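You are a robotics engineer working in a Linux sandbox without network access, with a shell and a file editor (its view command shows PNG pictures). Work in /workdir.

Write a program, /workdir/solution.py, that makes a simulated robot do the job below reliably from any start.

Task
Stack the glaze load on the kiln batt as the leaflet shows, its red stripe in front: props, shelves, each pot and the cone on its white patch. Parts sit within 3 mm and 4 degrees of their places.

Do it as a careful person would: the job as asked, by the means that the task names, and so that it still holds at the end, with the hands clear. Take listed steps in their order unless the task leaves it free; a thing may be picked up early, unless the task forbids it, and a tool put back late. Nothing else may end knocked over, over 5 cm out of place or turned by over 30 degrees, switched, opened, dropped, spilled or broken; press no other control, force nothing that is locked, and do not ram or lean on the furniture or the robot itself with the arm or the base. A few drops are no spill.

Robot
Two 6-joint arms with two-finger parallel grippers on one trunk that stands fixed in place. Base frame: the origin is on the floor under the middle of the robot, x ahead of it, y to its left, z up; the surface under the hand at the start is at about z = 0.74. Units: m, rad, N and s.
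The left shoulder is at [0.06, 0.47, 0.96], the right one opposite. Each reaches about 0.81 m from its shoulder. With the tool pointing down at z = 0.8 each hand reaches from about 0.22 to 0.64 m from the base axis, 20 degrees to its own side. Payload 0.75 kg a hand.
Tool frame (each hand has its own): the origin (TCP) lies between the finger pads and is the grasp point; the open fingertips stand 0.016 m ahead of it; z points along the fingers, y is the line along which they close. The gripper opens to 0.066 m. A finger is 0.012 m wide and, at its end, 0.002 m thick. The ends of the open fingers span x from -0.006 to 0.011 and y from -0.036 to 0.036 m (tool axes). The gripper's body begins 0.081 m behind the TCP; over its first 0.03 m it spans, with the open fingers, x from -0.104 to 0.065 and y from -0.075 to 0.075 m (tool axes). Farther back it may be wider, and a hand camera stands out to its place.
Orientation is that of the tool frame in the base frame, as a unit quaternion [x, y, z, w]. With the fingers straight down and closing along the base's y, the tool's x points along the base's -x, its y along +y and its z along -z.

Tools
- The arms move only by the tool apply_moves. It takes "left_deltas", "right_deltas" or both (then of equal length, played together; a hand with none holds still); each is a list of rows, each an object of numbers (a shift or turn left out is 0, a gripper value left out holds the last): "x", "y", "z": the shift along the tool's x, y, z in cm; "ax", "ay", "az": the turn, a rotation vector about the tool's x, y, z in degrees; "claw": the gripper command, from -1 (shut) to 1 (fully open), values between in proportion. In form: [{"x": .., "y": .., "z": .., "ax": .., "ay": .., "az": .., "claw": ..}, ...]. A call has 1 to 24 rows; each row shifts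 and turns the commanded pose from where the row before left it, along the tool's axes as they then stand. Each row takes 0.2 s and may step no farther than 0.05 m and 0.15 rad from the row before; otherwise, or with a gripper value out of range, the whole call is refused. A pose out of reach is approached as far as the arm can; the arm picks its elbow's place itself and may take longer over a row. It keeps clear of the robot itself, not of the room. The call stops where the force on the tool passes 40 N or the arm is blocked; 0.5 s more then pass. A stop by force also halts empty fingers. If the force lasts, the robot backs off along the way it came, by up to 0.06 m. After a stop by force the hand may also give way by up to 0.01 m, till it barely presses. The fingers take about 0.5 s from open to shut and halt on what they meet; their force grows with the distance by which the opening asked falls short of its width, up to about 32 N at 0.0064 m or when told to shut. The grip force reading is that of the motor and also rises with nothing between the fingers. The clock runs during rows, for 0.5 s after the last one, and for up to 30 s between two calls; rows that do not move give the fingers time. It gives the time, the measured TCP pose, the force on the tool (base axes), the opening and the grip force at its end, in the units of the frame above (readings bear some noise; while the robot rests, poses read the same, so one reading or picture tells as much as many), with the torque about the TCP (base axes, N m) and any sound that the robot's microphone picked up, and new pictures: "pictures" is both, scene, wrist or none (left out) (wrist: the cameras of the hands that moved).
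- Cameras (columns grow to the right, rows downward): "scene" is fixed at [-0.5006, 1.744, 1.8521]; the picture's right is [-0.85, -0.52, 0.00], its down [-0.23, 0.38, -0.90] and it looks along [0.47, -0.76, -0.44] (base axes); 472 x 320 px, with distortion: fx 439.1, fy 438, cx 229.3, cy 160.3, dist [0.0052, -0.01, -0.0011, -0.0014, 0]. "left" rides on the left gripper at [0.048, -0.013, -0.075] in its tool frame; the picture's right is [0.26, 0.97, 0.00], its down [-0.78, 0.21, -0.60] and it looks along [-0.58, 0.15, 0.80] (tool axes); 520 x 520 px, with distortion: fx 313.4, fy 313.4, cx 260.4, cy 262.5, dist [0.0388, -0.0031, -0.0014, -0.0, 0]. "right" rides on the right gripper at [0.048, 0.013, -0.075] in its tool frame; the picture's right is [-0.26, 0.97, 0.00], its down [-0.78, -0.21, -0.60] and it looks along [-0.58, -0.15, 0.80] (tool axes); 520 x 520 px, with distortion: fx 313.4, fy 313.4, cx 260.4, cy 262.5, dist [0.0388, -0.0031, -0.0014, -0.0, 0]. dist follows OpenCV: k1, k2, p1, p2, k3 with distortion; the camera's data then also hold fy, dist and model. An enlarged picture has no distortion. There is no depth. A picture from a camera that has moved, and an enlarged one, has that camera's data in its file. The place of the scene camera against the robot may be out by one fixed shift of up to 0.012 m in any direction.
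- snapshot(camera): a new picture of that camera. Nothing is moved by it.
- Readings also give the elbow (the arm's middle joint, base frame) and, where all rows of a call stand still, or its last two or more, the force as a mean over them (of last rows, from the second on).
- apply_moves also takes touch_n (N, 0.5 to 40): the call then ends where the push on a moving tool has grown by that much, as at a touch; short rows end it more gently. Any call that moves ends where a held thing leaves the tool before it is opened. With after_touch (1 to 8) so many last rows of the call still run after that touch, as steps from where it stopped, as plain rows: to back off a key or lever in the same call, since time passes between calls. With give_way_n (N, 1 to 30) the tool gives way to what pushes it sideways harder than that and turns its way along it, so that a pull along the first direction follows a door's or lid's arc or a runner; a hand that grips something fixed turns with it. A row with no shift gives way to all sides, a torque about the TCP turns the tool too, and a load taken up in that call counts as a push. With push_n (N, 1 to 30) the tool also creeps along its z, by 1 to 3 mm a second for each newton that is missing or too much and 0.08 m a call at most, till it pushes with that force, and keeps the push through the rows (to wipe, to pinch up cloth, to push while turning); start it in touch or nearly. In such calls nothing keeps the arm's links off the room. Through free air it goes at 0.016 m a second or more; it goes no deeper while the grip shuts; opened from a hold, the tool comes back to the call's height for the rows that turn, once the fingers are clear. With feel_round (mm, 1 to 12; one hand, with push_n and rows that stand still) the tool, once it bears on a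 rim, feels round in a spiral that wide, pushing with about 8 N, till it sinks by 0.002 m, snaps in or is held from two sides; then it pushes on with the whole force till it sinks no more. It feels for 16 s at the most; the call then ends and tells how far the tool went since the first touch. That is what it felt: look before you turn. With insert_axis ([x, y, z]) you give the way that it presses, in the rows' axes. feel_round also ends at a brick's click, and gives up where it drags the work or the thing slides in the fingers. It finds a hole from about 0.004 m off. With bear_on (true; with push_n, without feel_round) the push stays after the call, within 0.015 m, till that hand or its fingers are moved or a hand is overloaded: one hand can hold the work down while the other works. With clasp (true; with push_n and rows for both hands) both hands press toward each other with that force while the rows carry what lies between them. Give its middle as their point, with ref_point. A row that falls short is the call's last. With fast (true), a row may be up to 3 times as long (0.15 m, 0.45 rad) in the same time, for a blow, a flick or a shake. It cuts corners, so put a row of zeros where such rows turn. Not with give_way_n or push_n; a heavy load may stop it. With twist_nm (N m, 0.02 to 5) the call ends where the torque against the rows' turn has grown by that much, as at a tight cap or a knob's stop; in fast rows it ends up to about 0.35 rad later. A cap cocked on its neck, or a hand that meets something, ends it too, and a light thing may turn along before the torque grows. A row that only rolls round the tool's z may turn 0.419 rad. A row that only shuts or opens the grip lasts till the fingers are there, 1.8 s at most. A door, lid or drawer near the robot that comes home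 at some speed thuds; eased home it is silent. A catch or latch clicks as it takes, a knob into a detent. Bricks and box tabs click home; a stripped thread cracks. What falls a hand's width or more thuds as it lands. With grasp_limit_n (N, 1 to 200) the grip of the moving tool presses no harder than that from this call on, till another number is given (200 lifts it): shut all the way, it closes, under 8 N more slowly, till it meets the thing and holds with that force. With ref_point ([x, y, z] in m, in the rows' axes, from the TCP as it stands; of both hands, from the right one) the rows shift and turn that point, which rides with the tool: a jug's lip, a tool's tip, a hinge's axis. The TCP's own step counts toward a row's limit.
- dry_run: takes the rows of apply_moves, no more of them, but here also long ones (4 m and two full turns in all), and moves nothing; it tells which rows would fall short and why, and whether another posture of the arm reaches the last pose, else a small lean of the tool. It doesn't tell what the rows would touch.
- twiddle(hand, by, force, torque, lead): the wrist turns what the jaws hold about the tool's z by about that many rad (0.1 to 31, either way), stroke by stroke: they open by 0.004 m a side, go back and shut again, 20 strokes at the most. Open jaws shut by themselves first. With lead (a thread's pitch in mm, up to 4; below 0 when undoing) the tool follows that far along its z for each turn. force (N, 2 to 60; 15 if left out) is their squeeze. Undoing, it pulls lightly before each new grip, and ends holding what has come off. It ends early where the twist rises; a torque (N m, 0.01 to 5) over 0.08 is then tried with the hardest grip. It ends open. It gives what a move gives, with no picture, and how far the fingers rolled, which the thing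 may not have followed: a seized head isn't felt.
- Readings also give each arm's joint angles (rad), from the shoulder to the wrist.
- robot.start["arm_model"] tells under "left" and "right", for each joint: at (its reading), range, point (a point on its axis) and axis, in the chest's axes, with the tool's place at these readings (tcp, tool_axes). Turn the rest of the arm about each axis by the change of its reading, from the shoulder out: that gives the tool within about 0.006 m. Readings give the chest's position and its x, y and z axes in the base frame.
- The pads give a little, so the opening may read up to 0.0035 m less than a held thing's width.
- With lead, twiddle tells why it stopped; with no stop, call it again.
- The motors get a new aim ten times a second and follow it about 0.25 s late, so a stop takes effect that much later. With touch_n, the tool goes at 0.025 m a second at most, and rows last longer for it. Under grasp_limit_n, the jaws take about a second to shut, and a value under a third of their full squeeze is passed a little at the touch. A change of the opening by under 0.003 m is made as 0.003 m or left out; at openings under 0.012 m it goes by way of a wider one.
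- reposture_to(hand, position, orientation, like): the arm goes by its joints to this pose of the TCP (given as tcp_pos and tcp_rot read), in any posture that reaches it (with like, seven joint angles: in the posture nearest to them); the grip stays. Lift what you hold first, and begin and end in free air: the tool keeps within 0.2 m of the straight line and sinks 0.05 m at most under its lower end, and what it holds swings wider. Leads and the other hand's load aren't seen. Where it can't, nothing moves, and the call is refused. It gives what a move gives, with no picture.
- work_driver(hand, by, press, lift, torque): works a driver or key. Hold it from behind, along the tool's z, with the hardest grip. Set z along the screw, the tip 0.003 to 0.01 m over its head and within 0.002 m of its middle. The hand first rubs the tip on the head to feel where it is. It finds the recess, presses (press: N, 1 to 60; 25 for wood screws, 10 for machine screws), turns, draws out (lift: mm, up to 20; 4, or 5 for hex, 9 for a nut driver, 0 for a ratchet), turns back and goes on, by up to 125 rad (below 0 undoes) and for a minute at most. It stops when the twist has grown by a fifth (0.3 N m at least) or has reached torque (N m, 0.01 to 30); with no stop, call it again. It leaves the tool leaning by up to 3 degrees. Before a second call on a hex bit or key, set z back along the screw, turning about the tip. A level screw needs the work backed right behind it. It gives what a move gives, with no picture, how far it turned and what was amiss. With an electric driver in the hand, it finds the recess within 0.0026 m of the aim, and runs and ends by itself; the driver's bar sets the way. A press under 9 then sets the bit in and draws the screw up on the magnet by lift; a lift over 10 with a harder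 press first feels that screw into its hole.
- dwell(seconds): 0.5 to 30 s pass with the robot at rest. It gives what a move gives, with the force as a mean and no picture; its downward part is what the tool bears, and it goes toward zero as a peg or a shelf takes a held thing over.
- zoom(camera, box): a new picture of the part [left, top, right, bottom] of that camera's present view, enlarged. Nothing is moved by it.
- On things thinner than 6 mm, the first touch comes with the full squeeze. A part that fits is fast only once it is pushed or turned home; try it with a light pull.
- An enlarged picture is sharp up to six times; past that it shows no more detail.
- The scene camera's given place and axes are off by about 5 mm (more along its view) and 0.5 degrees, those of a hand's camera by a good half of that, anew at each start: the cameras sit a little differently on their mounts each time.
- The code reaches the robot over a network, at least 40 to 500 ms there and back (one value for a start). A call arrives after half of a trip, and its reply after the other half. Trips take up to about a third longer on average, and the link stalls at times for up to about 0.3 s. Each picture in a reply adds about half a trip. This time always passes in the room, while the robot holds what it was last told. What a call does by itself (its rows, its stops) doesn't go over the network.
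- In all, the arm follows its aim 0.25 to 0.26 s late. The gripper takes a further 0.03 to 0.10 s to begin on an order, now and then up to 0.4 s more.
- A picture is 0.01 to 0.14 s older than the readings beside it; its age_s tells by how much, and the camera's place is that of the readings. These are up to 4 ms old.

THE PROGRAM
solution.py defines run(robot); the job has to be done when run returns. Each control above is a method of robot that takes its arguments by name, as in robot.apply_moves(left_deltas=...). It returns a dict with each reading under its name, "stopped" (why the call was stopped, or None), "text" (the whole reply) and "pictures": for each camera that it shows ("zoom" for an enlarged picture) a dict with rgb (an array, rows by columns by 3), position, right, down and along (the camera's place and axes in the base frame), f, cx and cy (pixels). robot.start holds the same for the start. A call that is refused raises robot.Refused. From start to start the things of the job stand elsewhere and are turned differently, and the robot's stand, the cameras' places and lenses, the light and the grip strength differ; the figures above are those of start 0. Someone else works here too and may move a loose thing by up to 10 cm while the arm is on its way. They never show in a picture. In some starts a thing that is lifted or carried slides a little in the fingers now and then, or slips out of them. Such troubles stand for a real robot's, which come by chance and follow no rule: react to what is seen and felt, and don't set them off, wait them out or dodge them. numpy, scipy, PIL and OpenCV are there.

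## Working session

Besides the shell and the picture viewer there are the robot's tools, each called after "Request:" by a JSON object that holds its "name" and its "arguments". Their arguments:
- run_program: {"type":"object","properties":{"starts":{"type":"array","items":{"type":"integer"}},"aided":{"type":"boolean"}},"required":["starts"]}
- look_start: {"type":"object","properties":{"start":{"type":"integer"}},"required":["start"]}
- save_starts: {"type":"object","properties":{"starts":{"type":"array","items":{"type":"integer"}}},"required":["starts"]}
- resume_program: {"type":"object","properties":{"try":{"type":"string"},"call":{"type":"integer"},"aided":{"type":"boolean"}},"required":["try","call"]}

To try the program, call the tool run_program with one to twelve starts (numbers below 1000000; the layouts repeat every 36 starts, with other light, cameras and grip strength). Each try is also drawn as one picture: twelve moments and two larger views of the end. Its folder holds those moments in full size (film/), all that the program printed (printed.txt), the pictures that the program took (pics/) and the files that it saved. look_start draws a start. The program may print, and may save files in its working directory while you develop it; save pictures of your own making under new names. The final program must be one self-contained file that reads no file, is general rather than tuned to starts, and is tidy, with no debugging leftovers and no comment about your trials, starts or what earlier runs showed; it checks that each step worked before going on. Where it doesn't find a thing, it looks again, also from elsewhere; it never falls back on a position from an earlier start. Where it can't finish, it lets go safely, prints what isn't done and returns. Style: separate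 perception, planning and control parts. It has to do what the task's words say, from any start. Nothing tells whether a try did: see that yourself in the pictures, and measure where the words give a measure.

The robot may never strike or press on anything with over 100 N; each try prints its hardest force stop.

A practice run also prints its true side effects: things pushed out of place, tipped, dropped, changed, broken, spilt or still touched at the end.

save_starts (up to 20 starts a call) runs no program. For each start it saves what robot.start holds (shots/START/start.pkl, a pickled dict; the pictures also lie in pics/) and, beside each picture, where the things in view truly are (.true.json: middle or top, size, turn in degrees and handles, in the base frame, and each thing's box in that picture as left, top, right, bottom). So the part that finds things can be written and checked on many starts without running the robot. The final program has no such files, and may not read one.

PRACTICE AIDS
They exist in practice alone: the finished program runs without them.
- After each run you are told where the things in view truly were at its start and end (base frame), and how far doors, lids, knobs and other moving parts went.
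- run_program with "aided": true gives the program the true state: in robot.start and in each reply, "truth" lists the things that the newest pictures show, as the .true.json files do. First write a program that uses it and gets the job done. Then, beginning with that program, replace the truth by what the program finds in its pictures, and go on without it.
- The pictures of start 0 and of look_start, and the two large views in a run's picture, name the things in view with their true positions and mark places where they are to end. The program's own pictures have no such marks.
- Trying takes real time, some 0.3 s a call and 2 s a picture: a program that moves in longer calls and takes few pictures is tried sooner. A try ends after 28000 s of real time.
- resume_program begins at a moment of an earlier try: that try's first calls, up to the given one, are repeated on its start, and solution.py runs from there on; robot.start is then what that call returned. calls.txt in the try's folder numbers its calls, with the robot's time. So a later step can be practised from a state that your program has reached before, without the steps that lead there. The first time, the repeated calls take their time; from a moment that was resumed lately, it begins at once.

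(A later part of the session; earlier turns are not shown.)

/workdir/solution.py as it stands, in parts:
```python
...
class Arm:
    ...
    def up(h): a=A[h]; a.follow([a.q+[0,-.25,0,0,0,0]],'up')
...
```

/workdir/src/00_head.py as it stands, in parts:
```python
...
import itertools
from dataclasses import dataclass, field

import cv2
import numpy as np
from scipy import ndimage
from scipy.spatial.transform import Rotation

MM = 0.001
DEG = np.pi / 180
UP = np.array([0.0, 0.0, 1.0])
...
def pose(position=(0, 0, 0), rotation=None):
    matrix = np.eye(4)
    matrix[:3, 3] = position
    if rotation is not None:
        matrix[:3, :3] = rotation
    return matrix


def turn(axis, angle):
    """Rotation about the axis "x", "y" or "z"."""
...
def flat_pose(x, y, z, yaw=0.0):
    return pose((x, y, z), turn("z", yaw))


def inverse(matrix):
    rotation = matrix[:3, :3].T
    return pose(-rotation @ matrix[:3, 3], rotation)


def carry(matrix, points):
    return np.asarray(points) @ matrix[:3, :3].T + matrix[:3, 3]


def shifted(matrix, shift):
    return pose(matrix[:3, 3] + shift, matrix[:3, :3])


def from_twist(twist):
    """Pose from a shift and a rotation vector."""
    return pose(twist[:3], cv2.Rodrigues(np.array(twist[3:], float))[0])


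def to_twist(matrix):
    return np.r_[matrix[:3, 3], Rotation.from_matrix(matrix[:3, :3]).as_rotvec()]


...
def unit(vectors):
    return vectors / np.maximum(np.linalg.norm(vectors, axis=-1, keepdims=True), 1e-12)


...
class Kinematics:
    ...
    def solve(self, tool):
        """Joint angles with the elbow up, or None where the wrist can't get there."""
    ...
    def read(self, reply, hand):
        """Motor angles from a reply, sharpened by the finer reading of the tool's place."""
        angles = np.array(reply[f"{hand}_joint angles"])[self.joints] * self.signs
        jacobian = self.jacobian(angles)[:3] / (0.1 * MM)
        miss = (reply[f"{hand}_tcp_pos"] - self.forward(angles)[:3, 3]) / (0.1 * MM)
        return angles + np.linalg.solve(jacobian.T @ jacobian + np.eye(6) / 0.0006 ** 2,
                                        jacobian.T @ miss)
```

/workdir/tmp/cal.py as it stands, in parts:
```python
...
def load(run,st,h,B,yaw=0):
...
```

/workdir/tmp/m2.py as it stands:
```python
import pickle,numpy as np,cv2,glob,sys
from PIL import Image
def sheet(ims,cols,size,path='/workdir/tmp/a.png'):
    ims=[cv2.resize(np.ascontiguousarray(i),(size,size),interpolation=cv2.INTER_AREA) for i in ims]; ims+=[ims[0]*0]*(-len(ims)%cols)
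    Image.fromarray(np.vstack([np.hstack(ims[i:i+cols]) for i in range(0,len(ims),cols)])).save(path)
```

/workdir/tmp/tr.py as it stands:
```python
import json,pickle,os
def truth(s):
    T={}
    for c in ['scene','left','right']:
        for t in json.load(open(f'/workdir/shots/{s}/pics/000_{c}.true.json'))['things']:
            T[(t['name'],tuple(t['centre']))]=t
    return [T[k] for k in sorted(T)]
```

```bash
cd /workdir; cat > src/10_shapes.py <<'E'


# ======================================================================================
# The things of the job
# ======================================================================================

# How an edge shows in a picture.
UNSEEN, FAINT, PLAIN, WHITE, RED, DARK, GLAZE = range(7)
EDGE_STEP = 1 * MM


def ridge(points, tangents, outward, faces, outline, crease):
    """Table of edge points. An edge is an outline where just one of its faces is turned to the eye."""
    columns = [points, tangents, outward, faces[0], faces[1]]
    table = np.hstack([np.broadcast_to(column, points.shape) for column in columns])
    return np.column_stack([table, np.tile([outline, crease], (len(points), 1))])


def along_line(start, end):
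    count = max(1, round(np.linalg.norm(end - start) / EDGE_STEP))
    return start + np.outer((np.arange(count) + 0.5) / count, end - start), unit(end - start)


def spokes(count, phase=0.0):
    angles = (np.arange(count) + phase) * 2 * np.pi / count
    return np.column_stack([np.cos(angles), np.sin(angles), np.zeros(count)])


def drawn_ring(centre, radius, kind):
    """A circle on a level face; sizes in mm."""
    outward = spokes(round(2 * np.pi * radius * MM / EDGE_STEP))
    return ridge((centre + radius * outward) * MM, np.cross(UP, outward), outward, (UP, UP), UNSEEN, kind)


def drawn_polygon(corners, face, kind):
    """A polygon on a flat face; sizes in mm."""
    corners = np.array(corners) * MM
    tables = []
    for start, end in zip(corners, np.roll(corners, -1, axis=0)):
        points, tangent = along_line(start, end)
        tables.append(ridge(points, tangent, unit(points.mean(0) - corners.mean(0)), (face, face), UNSEEN, kind))
    return np.vstack(tables)


def box_corners(xs, ys, zs):
    return list(itertools.product(xs, ys, zs))


class Convex:
    """The convex hull of some corners, given in mm."""

    def __init__(self, corners, outline=UNSEEN, crease=UNSEEN):
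        self.corners = np.array(corners, float) * MM
        planes = ConvexHull(self.corners).equations
        self.planes = planes[np.unique(planes.round(6), axis=0, return_index=True)[1]]
        self.kinds = outline, crease

    @cached_property
    def ridges(self):
        touches = np.abs(self.heights(self.corners)) < 1e-7
        tables = []
        for first, second in itertools.combinations(range(len(self.corners)), 2):
            faces = self.planes[touches[first] & touches[second], :3]
            if len(faces) == 2:
                points, tangent = along_line(self.corners[first], self.corners[second])
                rests = points[:, 2].max() == 0 and self.kinds[0] == PLAIN
                kinds = (FAINT, UNSEEN) if rests else self.kinds
                tables.append(ridge(points, tangent, unit(faces.sum(0)), faces, *kinds))
        return np.vstack(tables)

    def heights(self, points):
        return points @ self.planes[:, :3].T + self.planes[:, 3]

    def distance(self, points):
        """Signed distance from the surface; near corners it errs on the short side."""
        return self.heights(points).max(-1)

    def chord(self, eye, points, margin):
        """Where each line from a point (0) to the eye (1) enters and leaves the hull."""
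        rates = (eye - points) @ self.planes[:, :3].T
        rates[rates == 0] = 1e-12
        crossings = (margin - self.heights(points)) / rates
        return (np.where(rates < 0, crossings, 0).max(1, initial=0),
                np.where(rates > 0, crossings, 1).min(1, initial=1))

    def hides(self, eye, points, margin):
        enter, leave = self.chord(eye, points, margin)
        return enter < leave


class Lathe:
    """A solid turned about an upright axis.

    The profile lists (radius, height, crease) in mm from foot to top. Below the height `bare`
    the solid is unglazed.
    """

    FACETS = 48
    CELL = 0.2 * MM
    RIM = 20 * MM

    def __init__(self, profile, outline, at=(0, 0, 0), bare=0.0):
        profile = np.array(profile, float)
        self.profile = np.vstack([[0, profile[0, 1]], profile[:, :2], [0, profile[-1, 1]]]) * MM
        self.creases, self.outline, self.bare = profile[:, 2], outline, bare * MM
        self.at = np.array(at, float) * MM
        radius, low, high = profile[:, 0].max(), profile[0, 1], profile[-1, 1]
        self.bounds = Convex(np.array(box_corners((-radius, radius), (-radius, radius), (low, high))) + at)

    @cached_property
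    def ridges(self):
        steps = np.diff(self.profile, axis=0)
        normals = unit(np.column_stack([steps[:, 1], -steps[:, 0]]))

        def spun(vector, outward):
            return vector[0] * outward + vector[1] * UP

        tables = []
        for index, corner in enumerate(self.profile[1:-1]):
            below, above = normals[index], normals[index + 1]
            convex = below[0] * above[1] > below[1] * above[0]
            outline = UNSEEN if not convex else self.outline if corner[1] >= self.bare else FAINT
            outward = spokes(max(8, round(2 * np.pi * corner[0] / EDGE_STEP)))
            facing = -UP if self.creases[index] == GLAZE else 0 * UP
            tables.append(ridge(self.at + spun(corner, outward), np.cross(UP, outward),
                                unit(spun(below + above, outward) + 3 * facing),
                                (spun(below, outward), spun(above, outward)), outline, self.creases[index]))
        meridians = zip(spokes(self.FACETS), spokes(self.FACETS, -0.5), spokes(self.FACETS, 0.5))
        for outward, before, after in meridians:
            for start, end, normal in zip(self.profile[1:-2], self.profile[2:-1], normals[1:-1]):
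                points, tangent = along_line(spun(start, outward), spun(end, outward))
                outline = self.outline if start[1] >= self.bare else FAINT
                tables.append(ridge(self.at + points, tangent, spun(normal, outward),
                                    (spun(normal, before), spun(normal, after)), outline, UNSEEN))
        return np.vstack(tables)

    @cached_property
    def table(self):
        """Signed distances over a grid of radii and heights."""
        radii = np.arange(0, self.profile[:, 0].max() + self.RIM, self.CELL)
        heights = np.arange(-self.RIM, self.profile[:, 1].max() + self.RIM, self.CELL)
        rising = self.profile[:, 1] + 1e-9 * np.arange(len(self.profile))
        inside = radii[:, None] < np.interp(heights, rising, self.profile[:, 0])
        return (ndimage.distance_transform_edt(~inside) - ndimage.distance_transform_edt(inside)) * self.CELL

    def distance(self, points):
        local = points - self.at
        cells = np.array([np.hypot(local[..., 0], local[..., 1]), local[..., 2] + self.RIM]) / self.CELL + 0.5
        return self.table[tuple(np.clip(cell.astype(int), 0, size - 1)
                                for cell, size in zip(cells, self.table.shape))]

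    def hides(self, eye, points, margin):
        enter, leave = self.bounds.chord(eye, points, margin)
        hidden = enter < leave
        shares = np.linspace(enter[hidden], leave[hidden], 24)[..., None]
        hidden[hidden] = self.distance(points[hidden] + shares * (eye - points[hidden])).min(0) < margin
        return hidden


class Shape:
    """Solid parts with what is drawn on them. The origin is the middle of the foot, z is up."""

    def __init__(self, parts, drawings=()):
        self.parts = parts
        self.drawings = list(drawings)

    @cached_property
    def ridges(self):
        return np.vstack([part.ridges for part in self.parts] + self.drawings)

    @cached_property
    def skin(self):
        """Points on the surface, about 4 mm apart."""
        points = [part.ridges[:, :3] for part in self.parts]
        for part in self.parts:
            if isinstance(part, Convex):
                spans = zip(part.corners.min(0), part.corners.max(0))
                grid = np.array(box_corners(*[np.linspace(a, b, int((b - a) / 0.008) + 2) for a, b in spans]))
                points.append(grid[np.abs(part.distance(grid)) < 1e-6])
        points = np.vstack(points)
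        return points[np.unique((points / (4 * MM)).round(), axis=0, return_index=True)[1]]

    @cached_property
    def height(self):
        return self.ridges[:, 2].max()

    @cached_property
    def radius(self):
        return np.hypot(*self.ridges[:, :2].T).max()

    @property
    def middle(self):
        return UP * self.height / 2

    def distance(self, points):
        return np.min([part.distance(points) for part in self.parts], axis=0)

    def hides(self, eye, points, margin):
        return np.any([part.hides(eye, points, margin) for part in self.parts], axis=0)

    def edges(self, eye, count):
        """Up to `count` edge points that show from the eye, as rows of the ridge table, and their kinds."""
        table = self.ridges
        toward = eye - table[:, :3]
        first, second = (toward * table[:, 9:12]).sum(1) > 0, (toward * table[:, 12:15]).sum(1) > 0
        kinds = np.where(first != second, table[:, 15], np.where(first, table[:, 16], UNSEEN)).astype(int)
        rows = np.flatnonzero(kinds)
        rows = rows[np.linspace(0, len(rows) - 1, min(count, len(rows))).astype(int)]
        rows = rows[~self.hides(eye, table[rows, :3], -0.4 * MM)]
        return table[rows], kinds[rows]
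E
cat > src/11_dims.py <<'E'


BATT_TOP, SHELF_TOP, PROP_TOP, PEG_HEIGHT = 14.0, 10.0, 56.0, 7.5
ROW, PEG_SIDE, PATCH_SIDE, PATCH_RADIUS = 34.5, 75.0, 31.0, 21.0
PEG = [(6, 0, UNSEEN), (6, 5.5, UNSEEN), (4.5, PEG_HEIGHT, PLAIN)]
PEG_SPOTS = list(itertools.product((ROW, -ROW), (PEG_SIDE, -PEG_SIDE)))

BOARD = Shape([Convex(box_corners((-155, 155), (-380, 380), (0, 12)), PLAIN, PLAIN)])
BATT = Shape([Convex(box_corners((-68, 68), (-93, 93), (0, BATT_TOP)), FAINT, FAINT)]
             + [Lathe(PEG, PLAIN, (x, y, BATT_TOP)) for x, y in PEG_SPOTS],
             [drawn_ring((x, 0, BATT_TOP), PATCH_RADIUS, WHITE) for x in (ROW, -ROW)]
             + [drawn_polygon([(-66.5, -45, BATT_TOP), (-66.5, 45, BATT_TOP),
                               (-60.8, 45, BATT_TOP), (-60.8, -45, BATT_TOP)], UP, RED)])
SHELF = Shape([Convex(box_corners((-28, 28), (-93, 93), (0, SHELF_TOP)), PLAIN, PLAIN)],
              [drawn_ring((0, y, SHELF_TOP), PATCH_RADIUS, WHITE) for y in (PATCH_SIDE, -PATCH_SIDE)]
              + [drawn_ring((0, y, SHELF_TOP), 6.6, DARK) for y in (PEG_SIDE, -PEG_SIDE)])
PROP = Shape([Lathe([(14, 0, UNSEEN), (14, 6, UNSEEN), (12, 10, UNSEEN), (12, 46, UNSEEN),
                     (14, 50, UNSEEN), (14, PROP_TOP, PLAIN)], PLAIN),
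              Lathe(PEG, PLAIN, (0, 0, PROP_TOP))])
CUP = Shape([Lathe([(17, 0, UNSEEN), (19.5, 4, GLAZE), (24.5, 14, UNSEEN), (26, 42.5, UNSEEN),
                    (25, 44, UNSEEN)], GLAZE, bare=4)], [drawn_ring((0, 0, 44), 23, DARK)])
VASE = Shape([Lathe([(15, 0, UNSEEN), (17, 5, GLAZE), (20.5, 14, UNSEEN), (21.5, 34, UNSEEN), (15, 48, UNSEEN),
                     (10, 56, UNSEEN), (10, 63, UNSEEN), (12.5, 69, UNSEEN), (12, 70, UNSEEN)], GLAZE, bare=5)])
INK_POT = Shape([Lathe([(21, 0, UNSEEN), (22, 4, GLAZE), (23, 8, UNSEEN), (23, 24, UNSEEN), (20, 33, UNSEEN),
                        (19, 34, UNSEEN)], GLAZE, bare=4)], [drawn_ring((0, 0, 34), 16.5, DARK)])
LID = Shape([Lathe([(14, 0, UNSEEN), (15.5, 6, UNSEEN), (21.5, 6, UNSEEN), (21.5, 9, UNSEEN), (6, 13, UNSEEN),
                    (6, 19, UNSEEN), (7.5, 20, PLAIN), (5, 25.5, UNSEEN)], GLAZE, bare=6)])
CONE = Shape([Lathe([(14, 0, UNSEEN), (14, 9, UNSEEN), (13, 10, UNSEEN)], GLAZE),
              Convex([radius * turn("z", -np.pi / 2) @ spoke + (0, 0, z)
                      for radius, z in ((9, 10), (1.5, 58)) for spoke in spokes(3)], GLAZE, PLAIN)])


@lru_cache
def gripper_shape(opening):
    """Fingers, body and camera mounts in the tool frame, for an opening in mm."""
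    parts = []
    for side in (1, -1):
        inner = side * opening / 2
        parts.append(Convex(box_corners((-4.5, 4.8), (inner, inner + side * 2.6), (16,))
                            + box_corners((-17, 22), (inner, inner + side * 33.6), (-60,)), DARK))
        parts.append(Convex(box_corners((-18, 29), (inner, inner + side * 38), (-81, -50))))
    return Shape(parts)
E
cat > src/20_view.py <<'E'


# ======================================================================================
# Perception
# ======================================================================================

class View:
    """A picture of a hand's camera, with the readings that go with it."""

    def __init__(self, picture, hand, angles, opening):
        self.hand, self.angles, self.opening = hand, angles, opening
        self.rgb = picture["rgb"]
        self.focal = np.array([picture["f"], picture.get("fy", picture["f"])])
        self.centre = np.array([picture["cx"], picture["cy"]])
        self.bend = np.array(picture.get("dist", np.zeros(5)), float)
        self.size = np.array(self.rgb.shape[1::-1])

    @cached_property
    def smooth(self):
        return cv2.GaussianBlur(self.rgb.astype(np.float32), (0, 0), 0.8)

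    @cached_property
    def grain(self):
        """The colour step between near pixels that noise and texture alone bring about."""
        return float(np.median(np.linalg.norm(self.smooth[2::4, ::4] - self.smooth[:-2:4, ::4], axis=2)))

    def project(self, points):
        """Pixels of points in the camera's frame."""
        flat = np.clip(points[..., :2] / np.maximum(points[..., 2:], 1e-3), -2, 2)
        square = (flat ** 2).sum(-1, keepdims=True)
        k1, k2, p1, p2, k3 = self.bend
        skew = np.array([p2, p1])
        scale = 1 + square * (k1 + square * (k2 + square * k3)) + 2 * (flat @ skew)[..., None]
        return (flat * scale + square * skew) * self.focal + self.centre

    def rays(self, pixels):
        """Directions of pixels in the camera's frame."""
        flat = ((np.asarray(pixels, float) - self.centre) / self.focal).reshape(-1, 1, 2)
        flat = cv2.undistortPoints(flat, np.eye(3), self.bend)[:, 0]
        return unit(np.column_stack([flat, np.ones(len(flat))]))

    def within(self, pixels, border=3):
        return ((pixels > border) & (pixels < self.size - 1 - border)).all(-1)

    def colours(self, pixels):
        return cv2.remap(self.smooth, pixels.astype(np.float32), None, cv2.INTER_LINEAR,
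                         borderMode=cv2.BORDER_REPLICATE)


def tints(colours):
    """Colours without their brightness: red and blue against green, as logarithms."""
    logs = np.log(colours + 12)
    return np.stack([logs[..., 0] - logs[..., 1], logs[..., 2] - logs[..., 1]], axis=-1)


@dataclass
class Fit:
    """A shape laid over the edges of a picture."""
    pose: np.ndarray
    information: np.ndarray = field(default_factory=lambda: np.zeros((6, 6)))
    matched: float = 0.0
    expected: float = 0.0

    @property
    def share(self):
        return self.matched / max(self.expected, 1e-9)


class EdgeFitter:
    """Finds the pose of a shape in a view from the edges near where it is expected."""

    WEIGHTS = np.array([0, 0.15, 0.6, 1, 1, 0.6, 1])
    STEPS = np.array([1, 6, 10, 10, 16, 16, 14])
    POINTS = 260

    def __init__(self, view, shape, glaze, blockers):
        self.view, self.shape, self.blockers = view, shape, blockers
        self.toward = np.zeros((7, 2))
        self.toward[WHITE], self.toward[RED] = unit(np.array([-0.4, 1.0])), (1, 0)
        self.toward[GLAZE] = unit(np.array(glaze or (0.0, 0.0)))

    def expected_edges(self, placed):
        """Edge points in the shape's frame, their kinds, and their pixels and outward normals."""
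        table, kinds = self.shape.edges(inverse(placed)[:3, 3], self.POINTS)
        points = carry(placed, table[:, :3])
        pixels = self.view.project(points)
        sides = np.cross(table[:, 3:6] @ placed[:3, :3].T, unit(points))
        keep = self.view.within(pixels) & (np.linalg.norm(sides, axis=1) > 0.2)
        for shape, into, margin in self.blockers:
            keep[keep] = ~shape.hides(into[:3, 3], carry(into, points[keep]), margin)
        outward = np.sign((sides * (table[:, 6:9] @ placed[:3, :3].T)).sum(1, keepdims=True))
        return table[keep, :3], kinds[keep], pixels[keep], unit(sides[:, :2] * outward)[keep]

    def search(self, pixels, normals, kinds, reach):
        """The best edge within reach along each normal: its offset and how clear it is, 0 to 1."""
        offsets = np.arange(-reach - 2, reach + 3.0)
        lines = pixels[:, None] + offsets[:, None] * normals[:, None]
        aside = 1.2 * normals[:, None, ::-1] * (1, -1)
        colours = sum(self.view.colours(lines + side * aside) for side in (-1, 0, 1)) / 3
        inner, outer = colours[:, :-2], colours[:, 2:]
        strength = np.linalg.norm(inner - outer, axis=2)
        fitting = ((tints(inner) - tints(outer)) * self.toward[kinds, None]).sum(2) / 0.03
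        fitting[kinds == DARK] = (outer - inner)[kinds == DARK].sum(2) > 0
        fitting[kinds <= PLAIN] = np.minimum(inner.max(2), outer.max(2))[kinds <= PLAIN] > 45
        peak = (strength[:, 1:-1] >= strength[:, :-2]) & (strength[:, 1:-1] > strength[:, 2:])
        clear = (strength - 1.5 * self.view.grain).clip(0) / self.STEPS[kinds, None] * fitting.clip(0, 1)
        clear = clear[:, 1:-1] * peak
        best = (np.tanh(clear / 3) * np.exp(-(offsets[2:-2] / reach) ** 2)).argmax(1)
        rows = np.arange(len(best))
        before, top, after = (strength[rows, best + shift] for shift in range(3))
        fine = (0.5 * (before - after) / np.minimum(before - 2 * top + after, -1e-6)).clip(-0.5, 0.5)
        return offsets[best + 2] + fine, clear[rows, best].clip(0, 1)

    def slopes(self, placed, points, normals):
        """How each edge point moves along its normal with a twist of the shape."""
        seen = carry(placed, points)
        plane = np.column_stack([normals, -(normals * seen[:, :2]).sum(1) / seen[:, 2]])
        plane = (plane * self.view.focal[0] / seen[:, 2:]) @ placed[:3, :3]
        return np.hstack([plane, np.cross(points, plane)])

    def fit(self, expected, spread, guess=None, reaches=(8, 5, 3, 2, 2)):
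        """The best pose, given the expected one in the camera's frame and its covariance."""
        placed, firmness = expected if guess is None else guess, np.linalg.inv(spread)
        for reach in reaches:
            points, kinds, pixels, normals = self.expected_edges(placed)
            if len(points) < 12:
                return Fit(placed)
            offsets, clear = self.search(pixels, normals, kinds, reach)
            slopes = self.slopes(placed, points, normals)
            span = np.sqrt(np.linalg.det(np.cov(pixels.T)) + 1) ** 0.5
            trust = self.WEIGHTS[kinds] * min(1.0, span / 40, 120 / len(points)) * 3 / reach ** 0.5
            away, step = to_twist(inverse(expected) @ placed), np.zeros(6)
            for tolerance in (0.7, 0.4, 0.25):
                misses = offsets - slopes @ step
                weights = trust * clear / (1 + (misses / (tolerance * reach)) ** 2) ** 1.5
                information = slopes.T @ (slopes * weights[:, None])
                step = np.linalg.solve(information + firmness, slopes.T @ (weights * offsets) - firmness @ away)
            placed = placed @ from_twist(step)
        matched = self.WEIGHTS[kinds] * clear * np.exp(-((offsets - slopes @ step) / 1.2) ** 2)
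        return Fit(placed, information, matched.sum(), self.WEIGHTS[kinds].sum())
E
python3 - <<'E'
p='/workdir/src/00_head.py'; s=open(p).read()
s=s.replace("from dataclasses import dataclass, field\n","from dataclasses import dataclass, field\nfrom functools import cached_property, lru_cache\n").replace("from scipy.spatial.transform","from scipy.spatial import ConvexHull\nfrom scipy.spatial.transform")
open(p,'w').write(s)
E
cat > build.sh <<'E'
#!/bin/sh
# ./build.sh -> tmp/lib.py only ; ./build.sh final -> solution.py ; ./build.sh FILE -> solution.py + FILE appended
cd /workdir; cat src/*.py > tmp/lib.py
if [ "$1" = final ]; then cp tmp/lib.py solution.py; elif [ -n "$1" ]; then cat tmp/lib.py "$@" > solution.py; fi
E
chmod +x build.sh; ./build.sh
cat > tmp/dbg.py <<'E'
import sys; sys.path.insert(0,'/workdir/tmp')
from lib import *
from m2 import sheet
import pickle,time
np.set_printoptions(suppress=True,linewidth=200,precision=2)
def given(p):
    R=Rotation.from_matrix(np.array([p['right'],p['down'],p['along']]).T).as_matrix(); return pose(p['position'],R)
def overlay(f,placed,img=None,scale=1,reach=2,crop=None):
    im=cv2.resize(f.view.rgb,None,fx=scale,fy=scale,interpolation=cv2.INTER_CUBIC) if img is None else img
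    pts,k,px,n=f.expected_edges(placed)
    if len(px):
        o,c=f.search(px,n,k,reach)
        for p,oo,cc in zip(px,o,c):
            cv2.circle(im,tuple((((p+.5)*scale-.5)*8).round().astype(int).tolist()),8,(0,255,0) if cc>.4 and abs(oo)<1.2 else (255,0,0),-1,shift=3)
    if crop and len(px):
        c=((px.min(0)+px.max(0))/2*scale).astype(int); r=int(np.ptp(px,axis=0).max()*scale*crop/2)+8
        im=cv2.copyMakeBorder(im,r,r,r,r,0)[c[1]:c[1]+2*r,c[0]:c[0]+2*r]
    return im
GL=dict(green=(-.3,0),pink=(.3,.25),blue=(-.4,.7),yellow=(0,-.5),purple=(.1,.6),lid=(.1,.6),cone=(.5,-.2))
SH=dict(cup=CUP,vase=VASE,lid=LID,pot=INK_POT,cone=CONE,prop=PROP,shelf=SHELF,batt=BATT,board=BOARD)
def shape_of(n): return [v for k,v in SH.items() if k in n][0]
def glaze_of(n): return ([v for k,v in GL.items() if k in n]+[None])[0]
E
cat > tmp/prof.py <<'E'
from dbg import *
S,L,T=pickle.load(open('runs/011_start7/log.pkl','rb')); T={t['name']:t for t in T}
from tr import truth
T={t['name']:t for t in truth(7)}
L2=[(l[0],l[1],l[-1]) for l in pickle.load(open('runs/007_start7/log.pkl','rb'))]
OUT=[];ims=[]
for h,tag,r in L+L2:
    if tag[:1]!='z' or tag[1:] not in T: continue
    n=tag[1:]; t=T[n]; p=r['pictures']['zoom']; v=View(p,h,None,0); sh=shape_of(n)
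    W=flat_pose(*t['centre'][:2],t['foot_top_z'][0],(t['yaw']+90)*DEG); E=inverse(given(p))@W
    f=EdgeFitter(v,sh,glaze_of(n),[]); best=None
    for dx in(-12,-6,0,6,12):
        for dy in(-12,-6,0,6,12):
            F=f.fit(E,np.diag([15*MM]*3+[3*DEG]*3)**2,shifted(E,np.array([dx,dy,0])*MM),(40,25,15,9,5,3))
            if best is None or F.matched>best.matched: best=F
    print(n,round(best.share,2),end='; '); OUT.append((n,v,best.pose)); ims.append(overlay(f,best.pose,reach=3,crop=1.1)[::-1,::-1])
pickle.dump(OUT,open('tmp/prof.pkl','wb')); sheet(ims,7,260)
E
time python3 tmp/prof.py
```

```text
pink tea cup 0.38; pink tea cup 0.37; pink tea cup 0.41; green tea cup 0.43; green tea cup 0.39; green tea cup 0.43; blue bud vase 0.59; blue bud vase 0.42; blue bud vase 0.44; purple ink pot 0.52; purple ink pot 0.51; ink pot lid 0.61; ink pot lid 0.61; witness cone 0.52; witness cone 0.56; witness cone 0.54; blue bud vase 0.42; witness cone 0.56; witness cone 0.49; 
real	0m9.751s
user	0m9.560s
sys	0m0.272s
```

View /workdir/tmp/a.png

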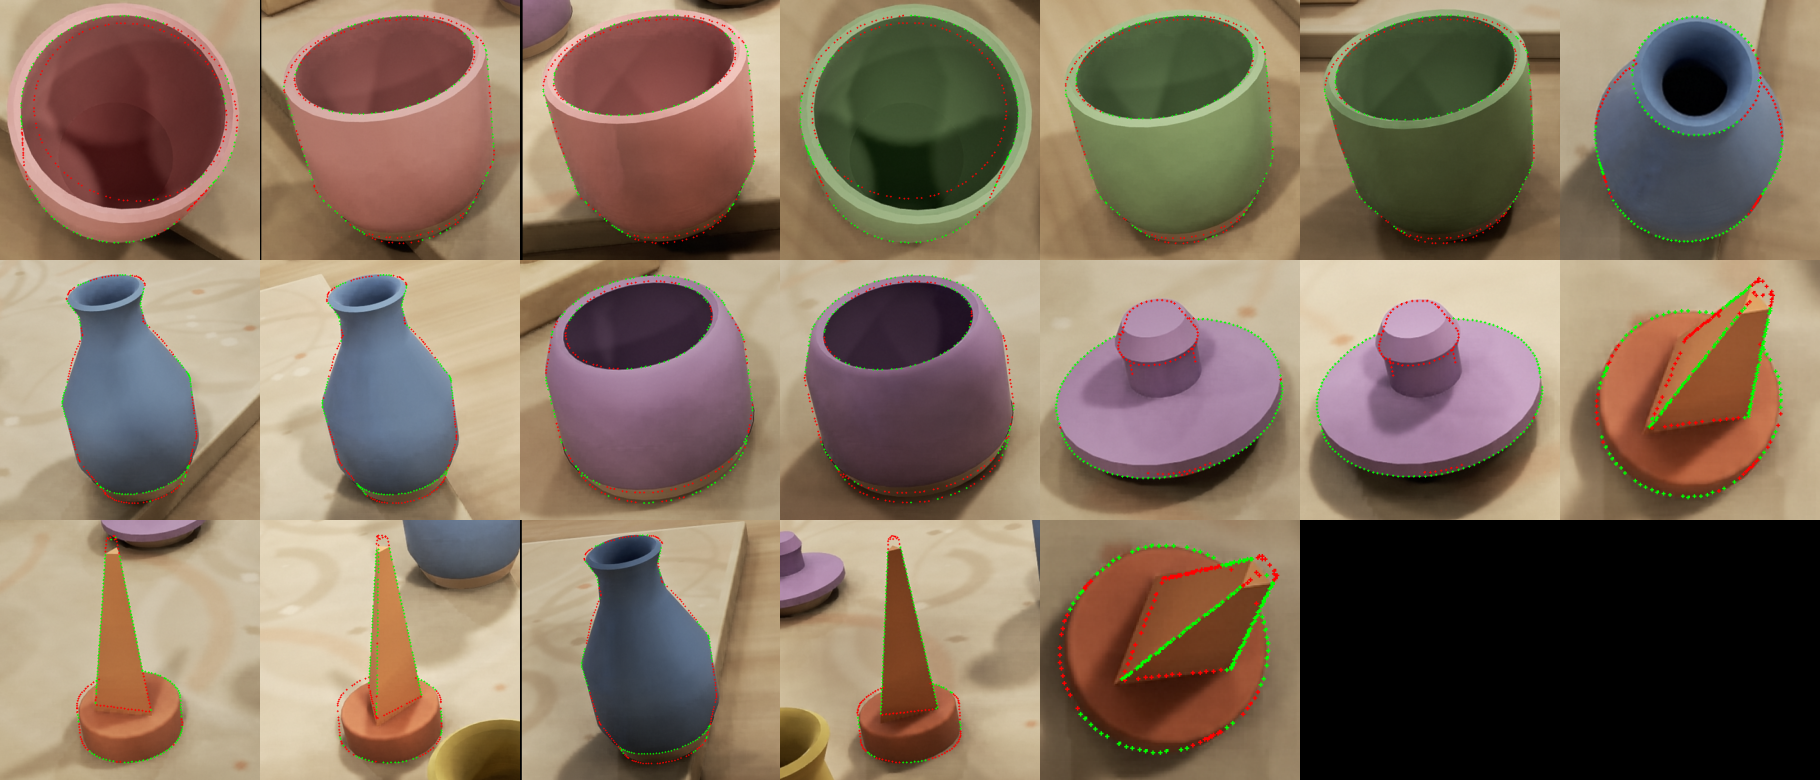

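```bash
cd /workdir; cat > tmp/shapefit.py <<'E'
from dbg import *
def rows_of(shape,eye,pts):
    from scipy.spatial import cKDTree
    return cKDTree(shape.ridges[:,:3]).query(pts)[1]
def shapefit(build,x0,sig,data,glaze,reaches=(14,10,8,6,4,3,3,2,2),prior=(15*MM,2*DEG),show=True):
    """data: list of [view,pose,expected,blockers(optional)]"""
    x0=np.array(x0,float); x=x0+np.random.RandomState(0).randn(len(x0))*.01; n=len(x); m=len(data)
    for reach in reaches:
        sh=build(x); dS=[]
        for j in range(n):
            for e in(1e-5,-1e-5):
                y=x.copy(); y[j]+=e; r=build(y).ridges
                if r.shape==sh.ridges.shape: break
            dS.append((r[:,:3]-sh.ridges[:,:3])/e)
        dS=np.array(dS); B=[]
        for i,d in enumerate(data):
            f=EdgeFitter(d[0],sh,glaze(i) if callable(glaze) else glaze,d[3] if len(d)>3 else []); f.POINTS=500
            pts,k,px,nr=f.expected_edges(d[1])
            sc=max(1,d[0].focal[0]/313/2.5); rr=reach if d[0].focal[0]>400 else max(2,reach//3)
            o,c=f.search(px,nr,k,rr); s=f.slopes(d[1],pts,nr)
            J=np.zeros((len(o),n+6*m)); J[:,:n]=(dS[:,rows_of(sh,0,pts)]*s[None,:,:3]).sum(2).T; J[:,n+6*i:n+6*i+6]=s
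            B.append((J,o,c*np.maximum(f.WEIGHTS[k],.4),np.full(len(o),rr)))
        J,o,c,rr=[np.concatenate(b) for b in zip(*B)]
        P=np.r_[1/np.array(sig,float)**2,np.tile([1/prior[0]**2]*3+[1/prior[1]**2]*3,m)]
        aw=np.r_[x-x0,np.concatenate([to_twist(inverse(d[2])@d[1]) for d in data])]; st=np.zeros(n+6*m)
        for tol in(1,.6,.4,.4):
            w=c/(1+((o-J@st)/(tol*rr))**2)*.3; H=J.T@(J*w[:,None])+np.diag(P); st=np.linalg.solve(H,J.T@(w*o)-P*aw)
        x=x+st[:n]
        for i,d in enumerate(data): d[1]=d[1]@from_twist(st[n+6*i:n+6*i+6])
    r=o-J@st; print('x',x,'\n sd',np.sqrt(np.diag(np.linalg.inv(H)))[:n],'inl',np.mean((abs(r)<1)&(c>.2)).round(2))
    return x,[overlay(EdgeFitter(d[0],build(x),glaze(i) if callable(glaze) else glaze,d[3] if len(d)>3 else []),d[1],reach=3,crop=1.1)[::-1,::-1] for i,d in enumerate(data)]
E
cat > tmp/prof2.py <<'E'
from shapefit import *
O=pickle.load(open('tmp/prof.pkl','rb')); U=UNSEEN
def data(key,sh=None):
    D=[]
    for n,v,p in O:
        if key in n:
            if sh: p=max((EdgeFitter(v,sh,glaze_of(n),[]).fit(p,np.diag([15*MM]*3+[1*DEG]*3)**2,shifted(p,p[:3,3]*k),(40,25,15,9,5)) for k in(0,-.05,-.1)),key=lambda F:F.matched).pose
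            D.append([v,p,p,[],n])
    return D
ims=[]
b=lambda x:Shape([Lathe([(x[0],0,U),(x[1],x[2],GLAZE),(x[3],x[4],U),(x[5],x[6],U),(x[7],x[8],PLAIN)],GLAZE,bare=x[2]-.1)],[drawn_ring((0,0,x[8]),x[9],DARK)])
x0=[17,19.5,4,24.5,14,26,42.7,25.3,44,23.3]
D=data('cup',Shape([b(x0).parts[0]])); x,i=shapefit(b,x0,[2,2,2,2,3,.01,1,1,1,1],D,lambda i:glaze_of(D[i][4])); ims+=i[:3]
b=lambda x:Shape([Lathe([(x[0],0,U),(x[1],x[2],GLAZE),(x[3],x[4],U),(x[5],x[6],U),(x[7],x[8],U),(x[9],x[10],U),(x[11],x[12],U),(x[13],x[14],U),(x[15],x[16],U)],GLAZE,bare=x[2]-.1)])
x,i=shapefit(b,[15,17,5,21,15,21.5,34,15,47,10,56,10,63,12.5,69,12,70],[2,2,2,2,3,1,3,2,3,2,3,2,3,2,.6,1,.01],data('vase'),GL['blue']); ims+=i[:3]
b=lambda x:Shape([Lathe([(x[0],0,U),(x[1],x[2],GLAZE),(x[3],x[4],U),(x[5],x[6],U),(x[7],x[8],U),(x[9],x[10],U)],GLAZE,bare=x[2]-.1)],[drawn_ring((0,0,x[10]),x[11],DARK)])
x,i=shapefit(b,[21,22,4,23,8,23,24,20,33,19,34,16.5],[2,2,2,.01,3,1,3,2,2,2,.5,1],data('purple'),GL['purple']); ims+=i
b=lambda x:Shape([Lathe([(14,0,U),(15.5,6,U),(21.5,6,U),(x[0],x[1],PLAIN),(x[2],x[3],PLAIN),(x[4],x[5],U),(x[6],x[7],PLAIN),(x[8],x[9],PLAIN)],PLAIN,bare=5.9)])
x,i=shapefit(b,[21.5,9,6,13,6,19,7.5,20,5,25.5],[.02,1,1,2,1,1,1,1,1,2],data('lid'),GL['purple']); ims+=i
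b=lambda x:Shape([Lathe([(14,0,U),(x[0],x[1],U),(x[2],x[3],U)],GLAZE),Convex([r*turn("z",-np.pi/2)@s+(dx,dy,z) for r,z,dx,dy in((x[4],x[3],0,0),(x[5],x[6],x[7],x[8])) for s in spokes(3)],GLAZE,PLAIN)])
x,i=shapefit(b,[14,7,13,8,9,1.7,58,0,0],[.3,2,1,2,1,1,2,2,2],data('cone'),GL['cone']); ims+=i[:4]
sheet(ims,7,260)
E
time python3 tmp/prof2.py
```

```text
x [18.19 21.04  5.46 24.62 12.53 26.   41.53 25.81 43.53 22.73] 
 sd [0.27 0.16 0.38 0.07 0.38 0.01 0.55 0.04 0.33 0.04] inl 0.78
x [15.47 18.03  5.12 21.22 11.96 21.37 33.63 14.47 46.38 10.94 52.94  9.58 62.08 12.06 68.35 10.26 70.  ] 
 sd [0.45 0.22 0.39 0.13 0.38 0.13 0.26 1.26 2.33 0.16 0.43 0.1  0.38 0.09 0.23 0.34 0.01] inl 0.94
x [20.15 22.5   5.09 23.    5.52 22.77 25.72 20.11 32.97 19.83 33.58 16.92] 
 sd [0.25 0.39 0.58 0.01 0.35 0.1  0.4  0.62 1.57 0.09 0.29 0.07] inl 0.88
x [21.5   6.04  6.89  8.93  7.62 19.16  7.52 19.31  5.99 22.1 ] 
 sd [0.02 0.08 0.12 0.18 0.2  0.88 0.32 0.73 0.06 0.11] inl 0.82
x [13.98  8.63 13.    8.4   9.63  2.05 57.72 -0.14 -4.33] 
 sd [0.08 0.27 1.   0.23 0.07 0.04 0.47 0.63 0.4 ] inl 0.79
real	0m10.079s
user	0m12.630s
sys	0m0.131s
```

View /workdir/tmp/a.png

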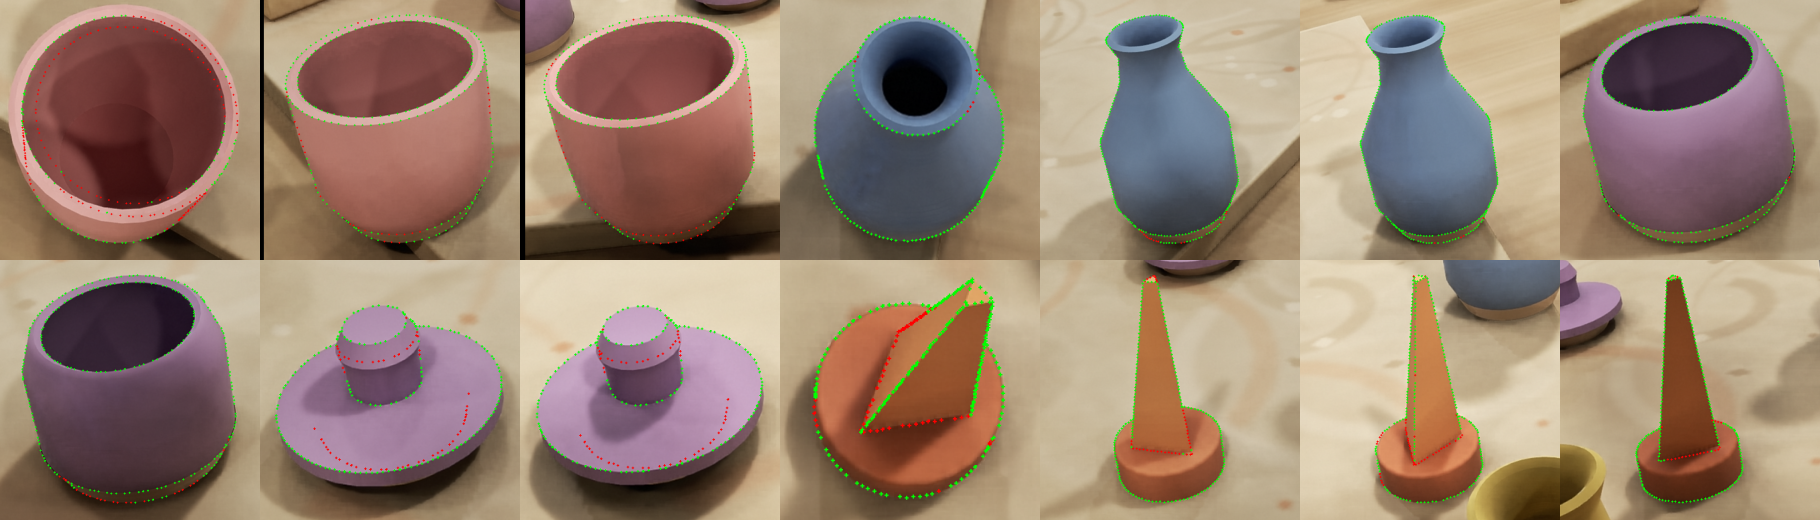

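```bash
cd /workdir; cat > tmp/prof3.py <<'E'
from shapefit import *
O=pickle.load(open('tmp/prof.pkl','rb')); U=UNSEEN
def start(v,p,sh,gl,lat=0):
    return max((EdgeFitter(v,sh,gl,[]).fit(p,np.diag([15*MM]*3+[1*DEG]*3)**2,shifted(p,p[:3,3]*k+np.array([a,b,0])*lat*MM),(25,15,9,5,3)) for k in(0,-.05,-.1,-.15) for a in((-1,0,1) if lat else [0]) for b in((-1,0,1) if lat else [0])),key=lambda F:F.matched).pose
def data(key,sh,lat=0):
    return [[v,q:=start(v,p,sh,glaze_of(n),lat),q,[],n] for n,v,p in O if key in n]
ims=[]
b=lambda x:Shape([Lathe([(x[0],0,U),(x[1],x[2],GLAZE),(x[3],x[4],U),(x[5],x[6],PLAIN),(x[7],x[8],U)],GLAZE,bare=x[2]-.1)],[drawn_ring((0,0,x[10]),x[9],DARK)])
x0=[18,21,5,24.6,12.5,26,43.1,24.5,44,22.8,43.7]
D=data('cup',b(x0),2); x,i=shapefit(b,x0,[2,2,2,2,3,.01,1,1,.01,1,.2],D,lambda i:glaze_of(D[i][4]),(6,4,4,3,3,2,2)); ims+=i[:4]
b=lambda x:Shape([Lathe([(14,0,U),(15.5,x[10],U),(21.5,x[10],U),(x[0],x[1],PLAIN),(x[2],x[3],PLAIN),(x[4],x[5],U),(x[6],x[7],PLAIN),(x[8],x[9],PLAIN)],PLAIN,bare=5.5)])
x0=[21.5,9.5,6.9,12.4,6.5,20,8,21.5,6,25.5,6]
x,i=shapefit(b,x0,[.02,1,1,2,.5,1,1,1,1,.01,1],data('lid',b(x0),2),GL['purple'],(8,6,4,4,3,3,2,2)); ims+=i
b=lambda x:Shape([Lathe([(14,0,U),(x[0],x[1],U)],GLAZE),Convex([r*turn("z",-np.pi/2)@s+(dx,dy,z) for r,z,dx,dy in((x[2],x[1],0,x[6]),(x[3],x[4],0,x[5])) for s in spokes(3)],GLAZE,PLAIN)])
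x0=[14,8.4,9.6,2,58,-4.3,0]
x,i=shapefit(b,x0,[.02,2,1,1,.01,2,1],data('cone',b(x0),1),GL['cone'],(8,6,4,4,3,3,2,2)); ims+=i[:2]
L2=[(l[0],l[1],l[-1]) for l in pickle.load(open('runs/007_start7/log.pkl','rb'))]
def dz(tags,sh,cands,lat):
    D=[]
    for h,tag,r in L2:
        if tag in tags:
            p=r['pictures']['zoom']; v=View(p,h,None,0); f=EdgeFitter(v,sh,None,[])
            E=min((inverse(given(p))@W for W in cands),key=lambda E:np.linalg.norm(v.project(carry(E,sh.middle))-260))
            q=max((f.fit(E,np.diag([15*MM]*3+[3*DEG]*3)**2,shifted(E,np.array([a,c,0])*lat*MM),(30,20,12,8,5,3)) for a in range(-3,4) for c in range(-3,4)),key=lambda F:F.matched).pose
            D.append([v,q,q])
    return D
b=lambda x:Shape([Lathe([(14,0,U),(14,x[0],U),(x[1],x[2],U),(x[1],x[3],U),(14,x[4],U),(14,x[5],PLAIN)],PLAIN),Lathe([(x[6],0,U),(x[6],x[7],U),(x[8],x[9],PLAIN)],PLAIN,(0,0,x[5]))])
x0=[6,12,10,46,50,56,6,5.5,4.5,7.5]
x,i=shapefit(b,x0,[2,1,2,2,2,1,1,1,1,1],dz(('zprop','zproptop'),b(x0),[flat_pose(x,y,.752) for x,y in((.455,.48),(.473,.407),(.455,.36),(.47,.307))],4),None); ims+=i
b=lambda x:Shape([Convex(box_corners((-x[0],x[0]),(-93,93),(0,x[1])),PLAIN,PLAIN)],[drawn_ring((0,y,x[1]),x[2],WHITE) for y in(x[3],-x[3])]+[drawn_ring((0,y,x[1]),x[4],DARK) for y in(x[5],-x[5])])
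x0=[28,10,21,31,6.6,75]
x,i=shapefit(b,x0,[1,1,1,1,1,1],dz(('zshelf','zhole'),b(x0),[flat_pose(.535,.39,.752)],4),None); ims+=i
sheet(ims,6,300)
E
time python3 tmp/prof3.py
```

```text
x [18.41 21.65  5.84 24.81 12.57 26.   43.65 24.5  44.   22.89 43.64] 
 sd [0.16 0.14 0.25 0.06 0.26 0.01 0.17 1.   0.01 0.02 0.17] inl 0.84
x [21.5   9.43  7.   12.43  6.89 20.21  8.   21.46  6.   25.5   6.38] 
 sd [0.02 0.09 0.1  0.16 0.17 0.37 0.07 0.11 0.06 0.01 0.14] inl 0.86
x [14.    8.39  9.66  2.05 58.   -5.46  0.09] 
 sd [0.02 0.21 0.05 0.04 0.01 0.35 0.06] inl 0.82
x [ 5.59 11.48 11.12 44.57 54.66 55.79  5.98  5.11  4.5   7.51] 
 sd [0.6  0.08 0.8  1.05 0.73 0.43 0.06 0.37 0.06 0.13] inl 0.88
x [27.95  9.39 20.99 31.13  6.71 74.15] 
 sd [0.08 0.34 0.08 0.12 0.08 0.15] inl 0.92
real	0m14.522s
user	0m15.681s
sys	0m0.122s
```

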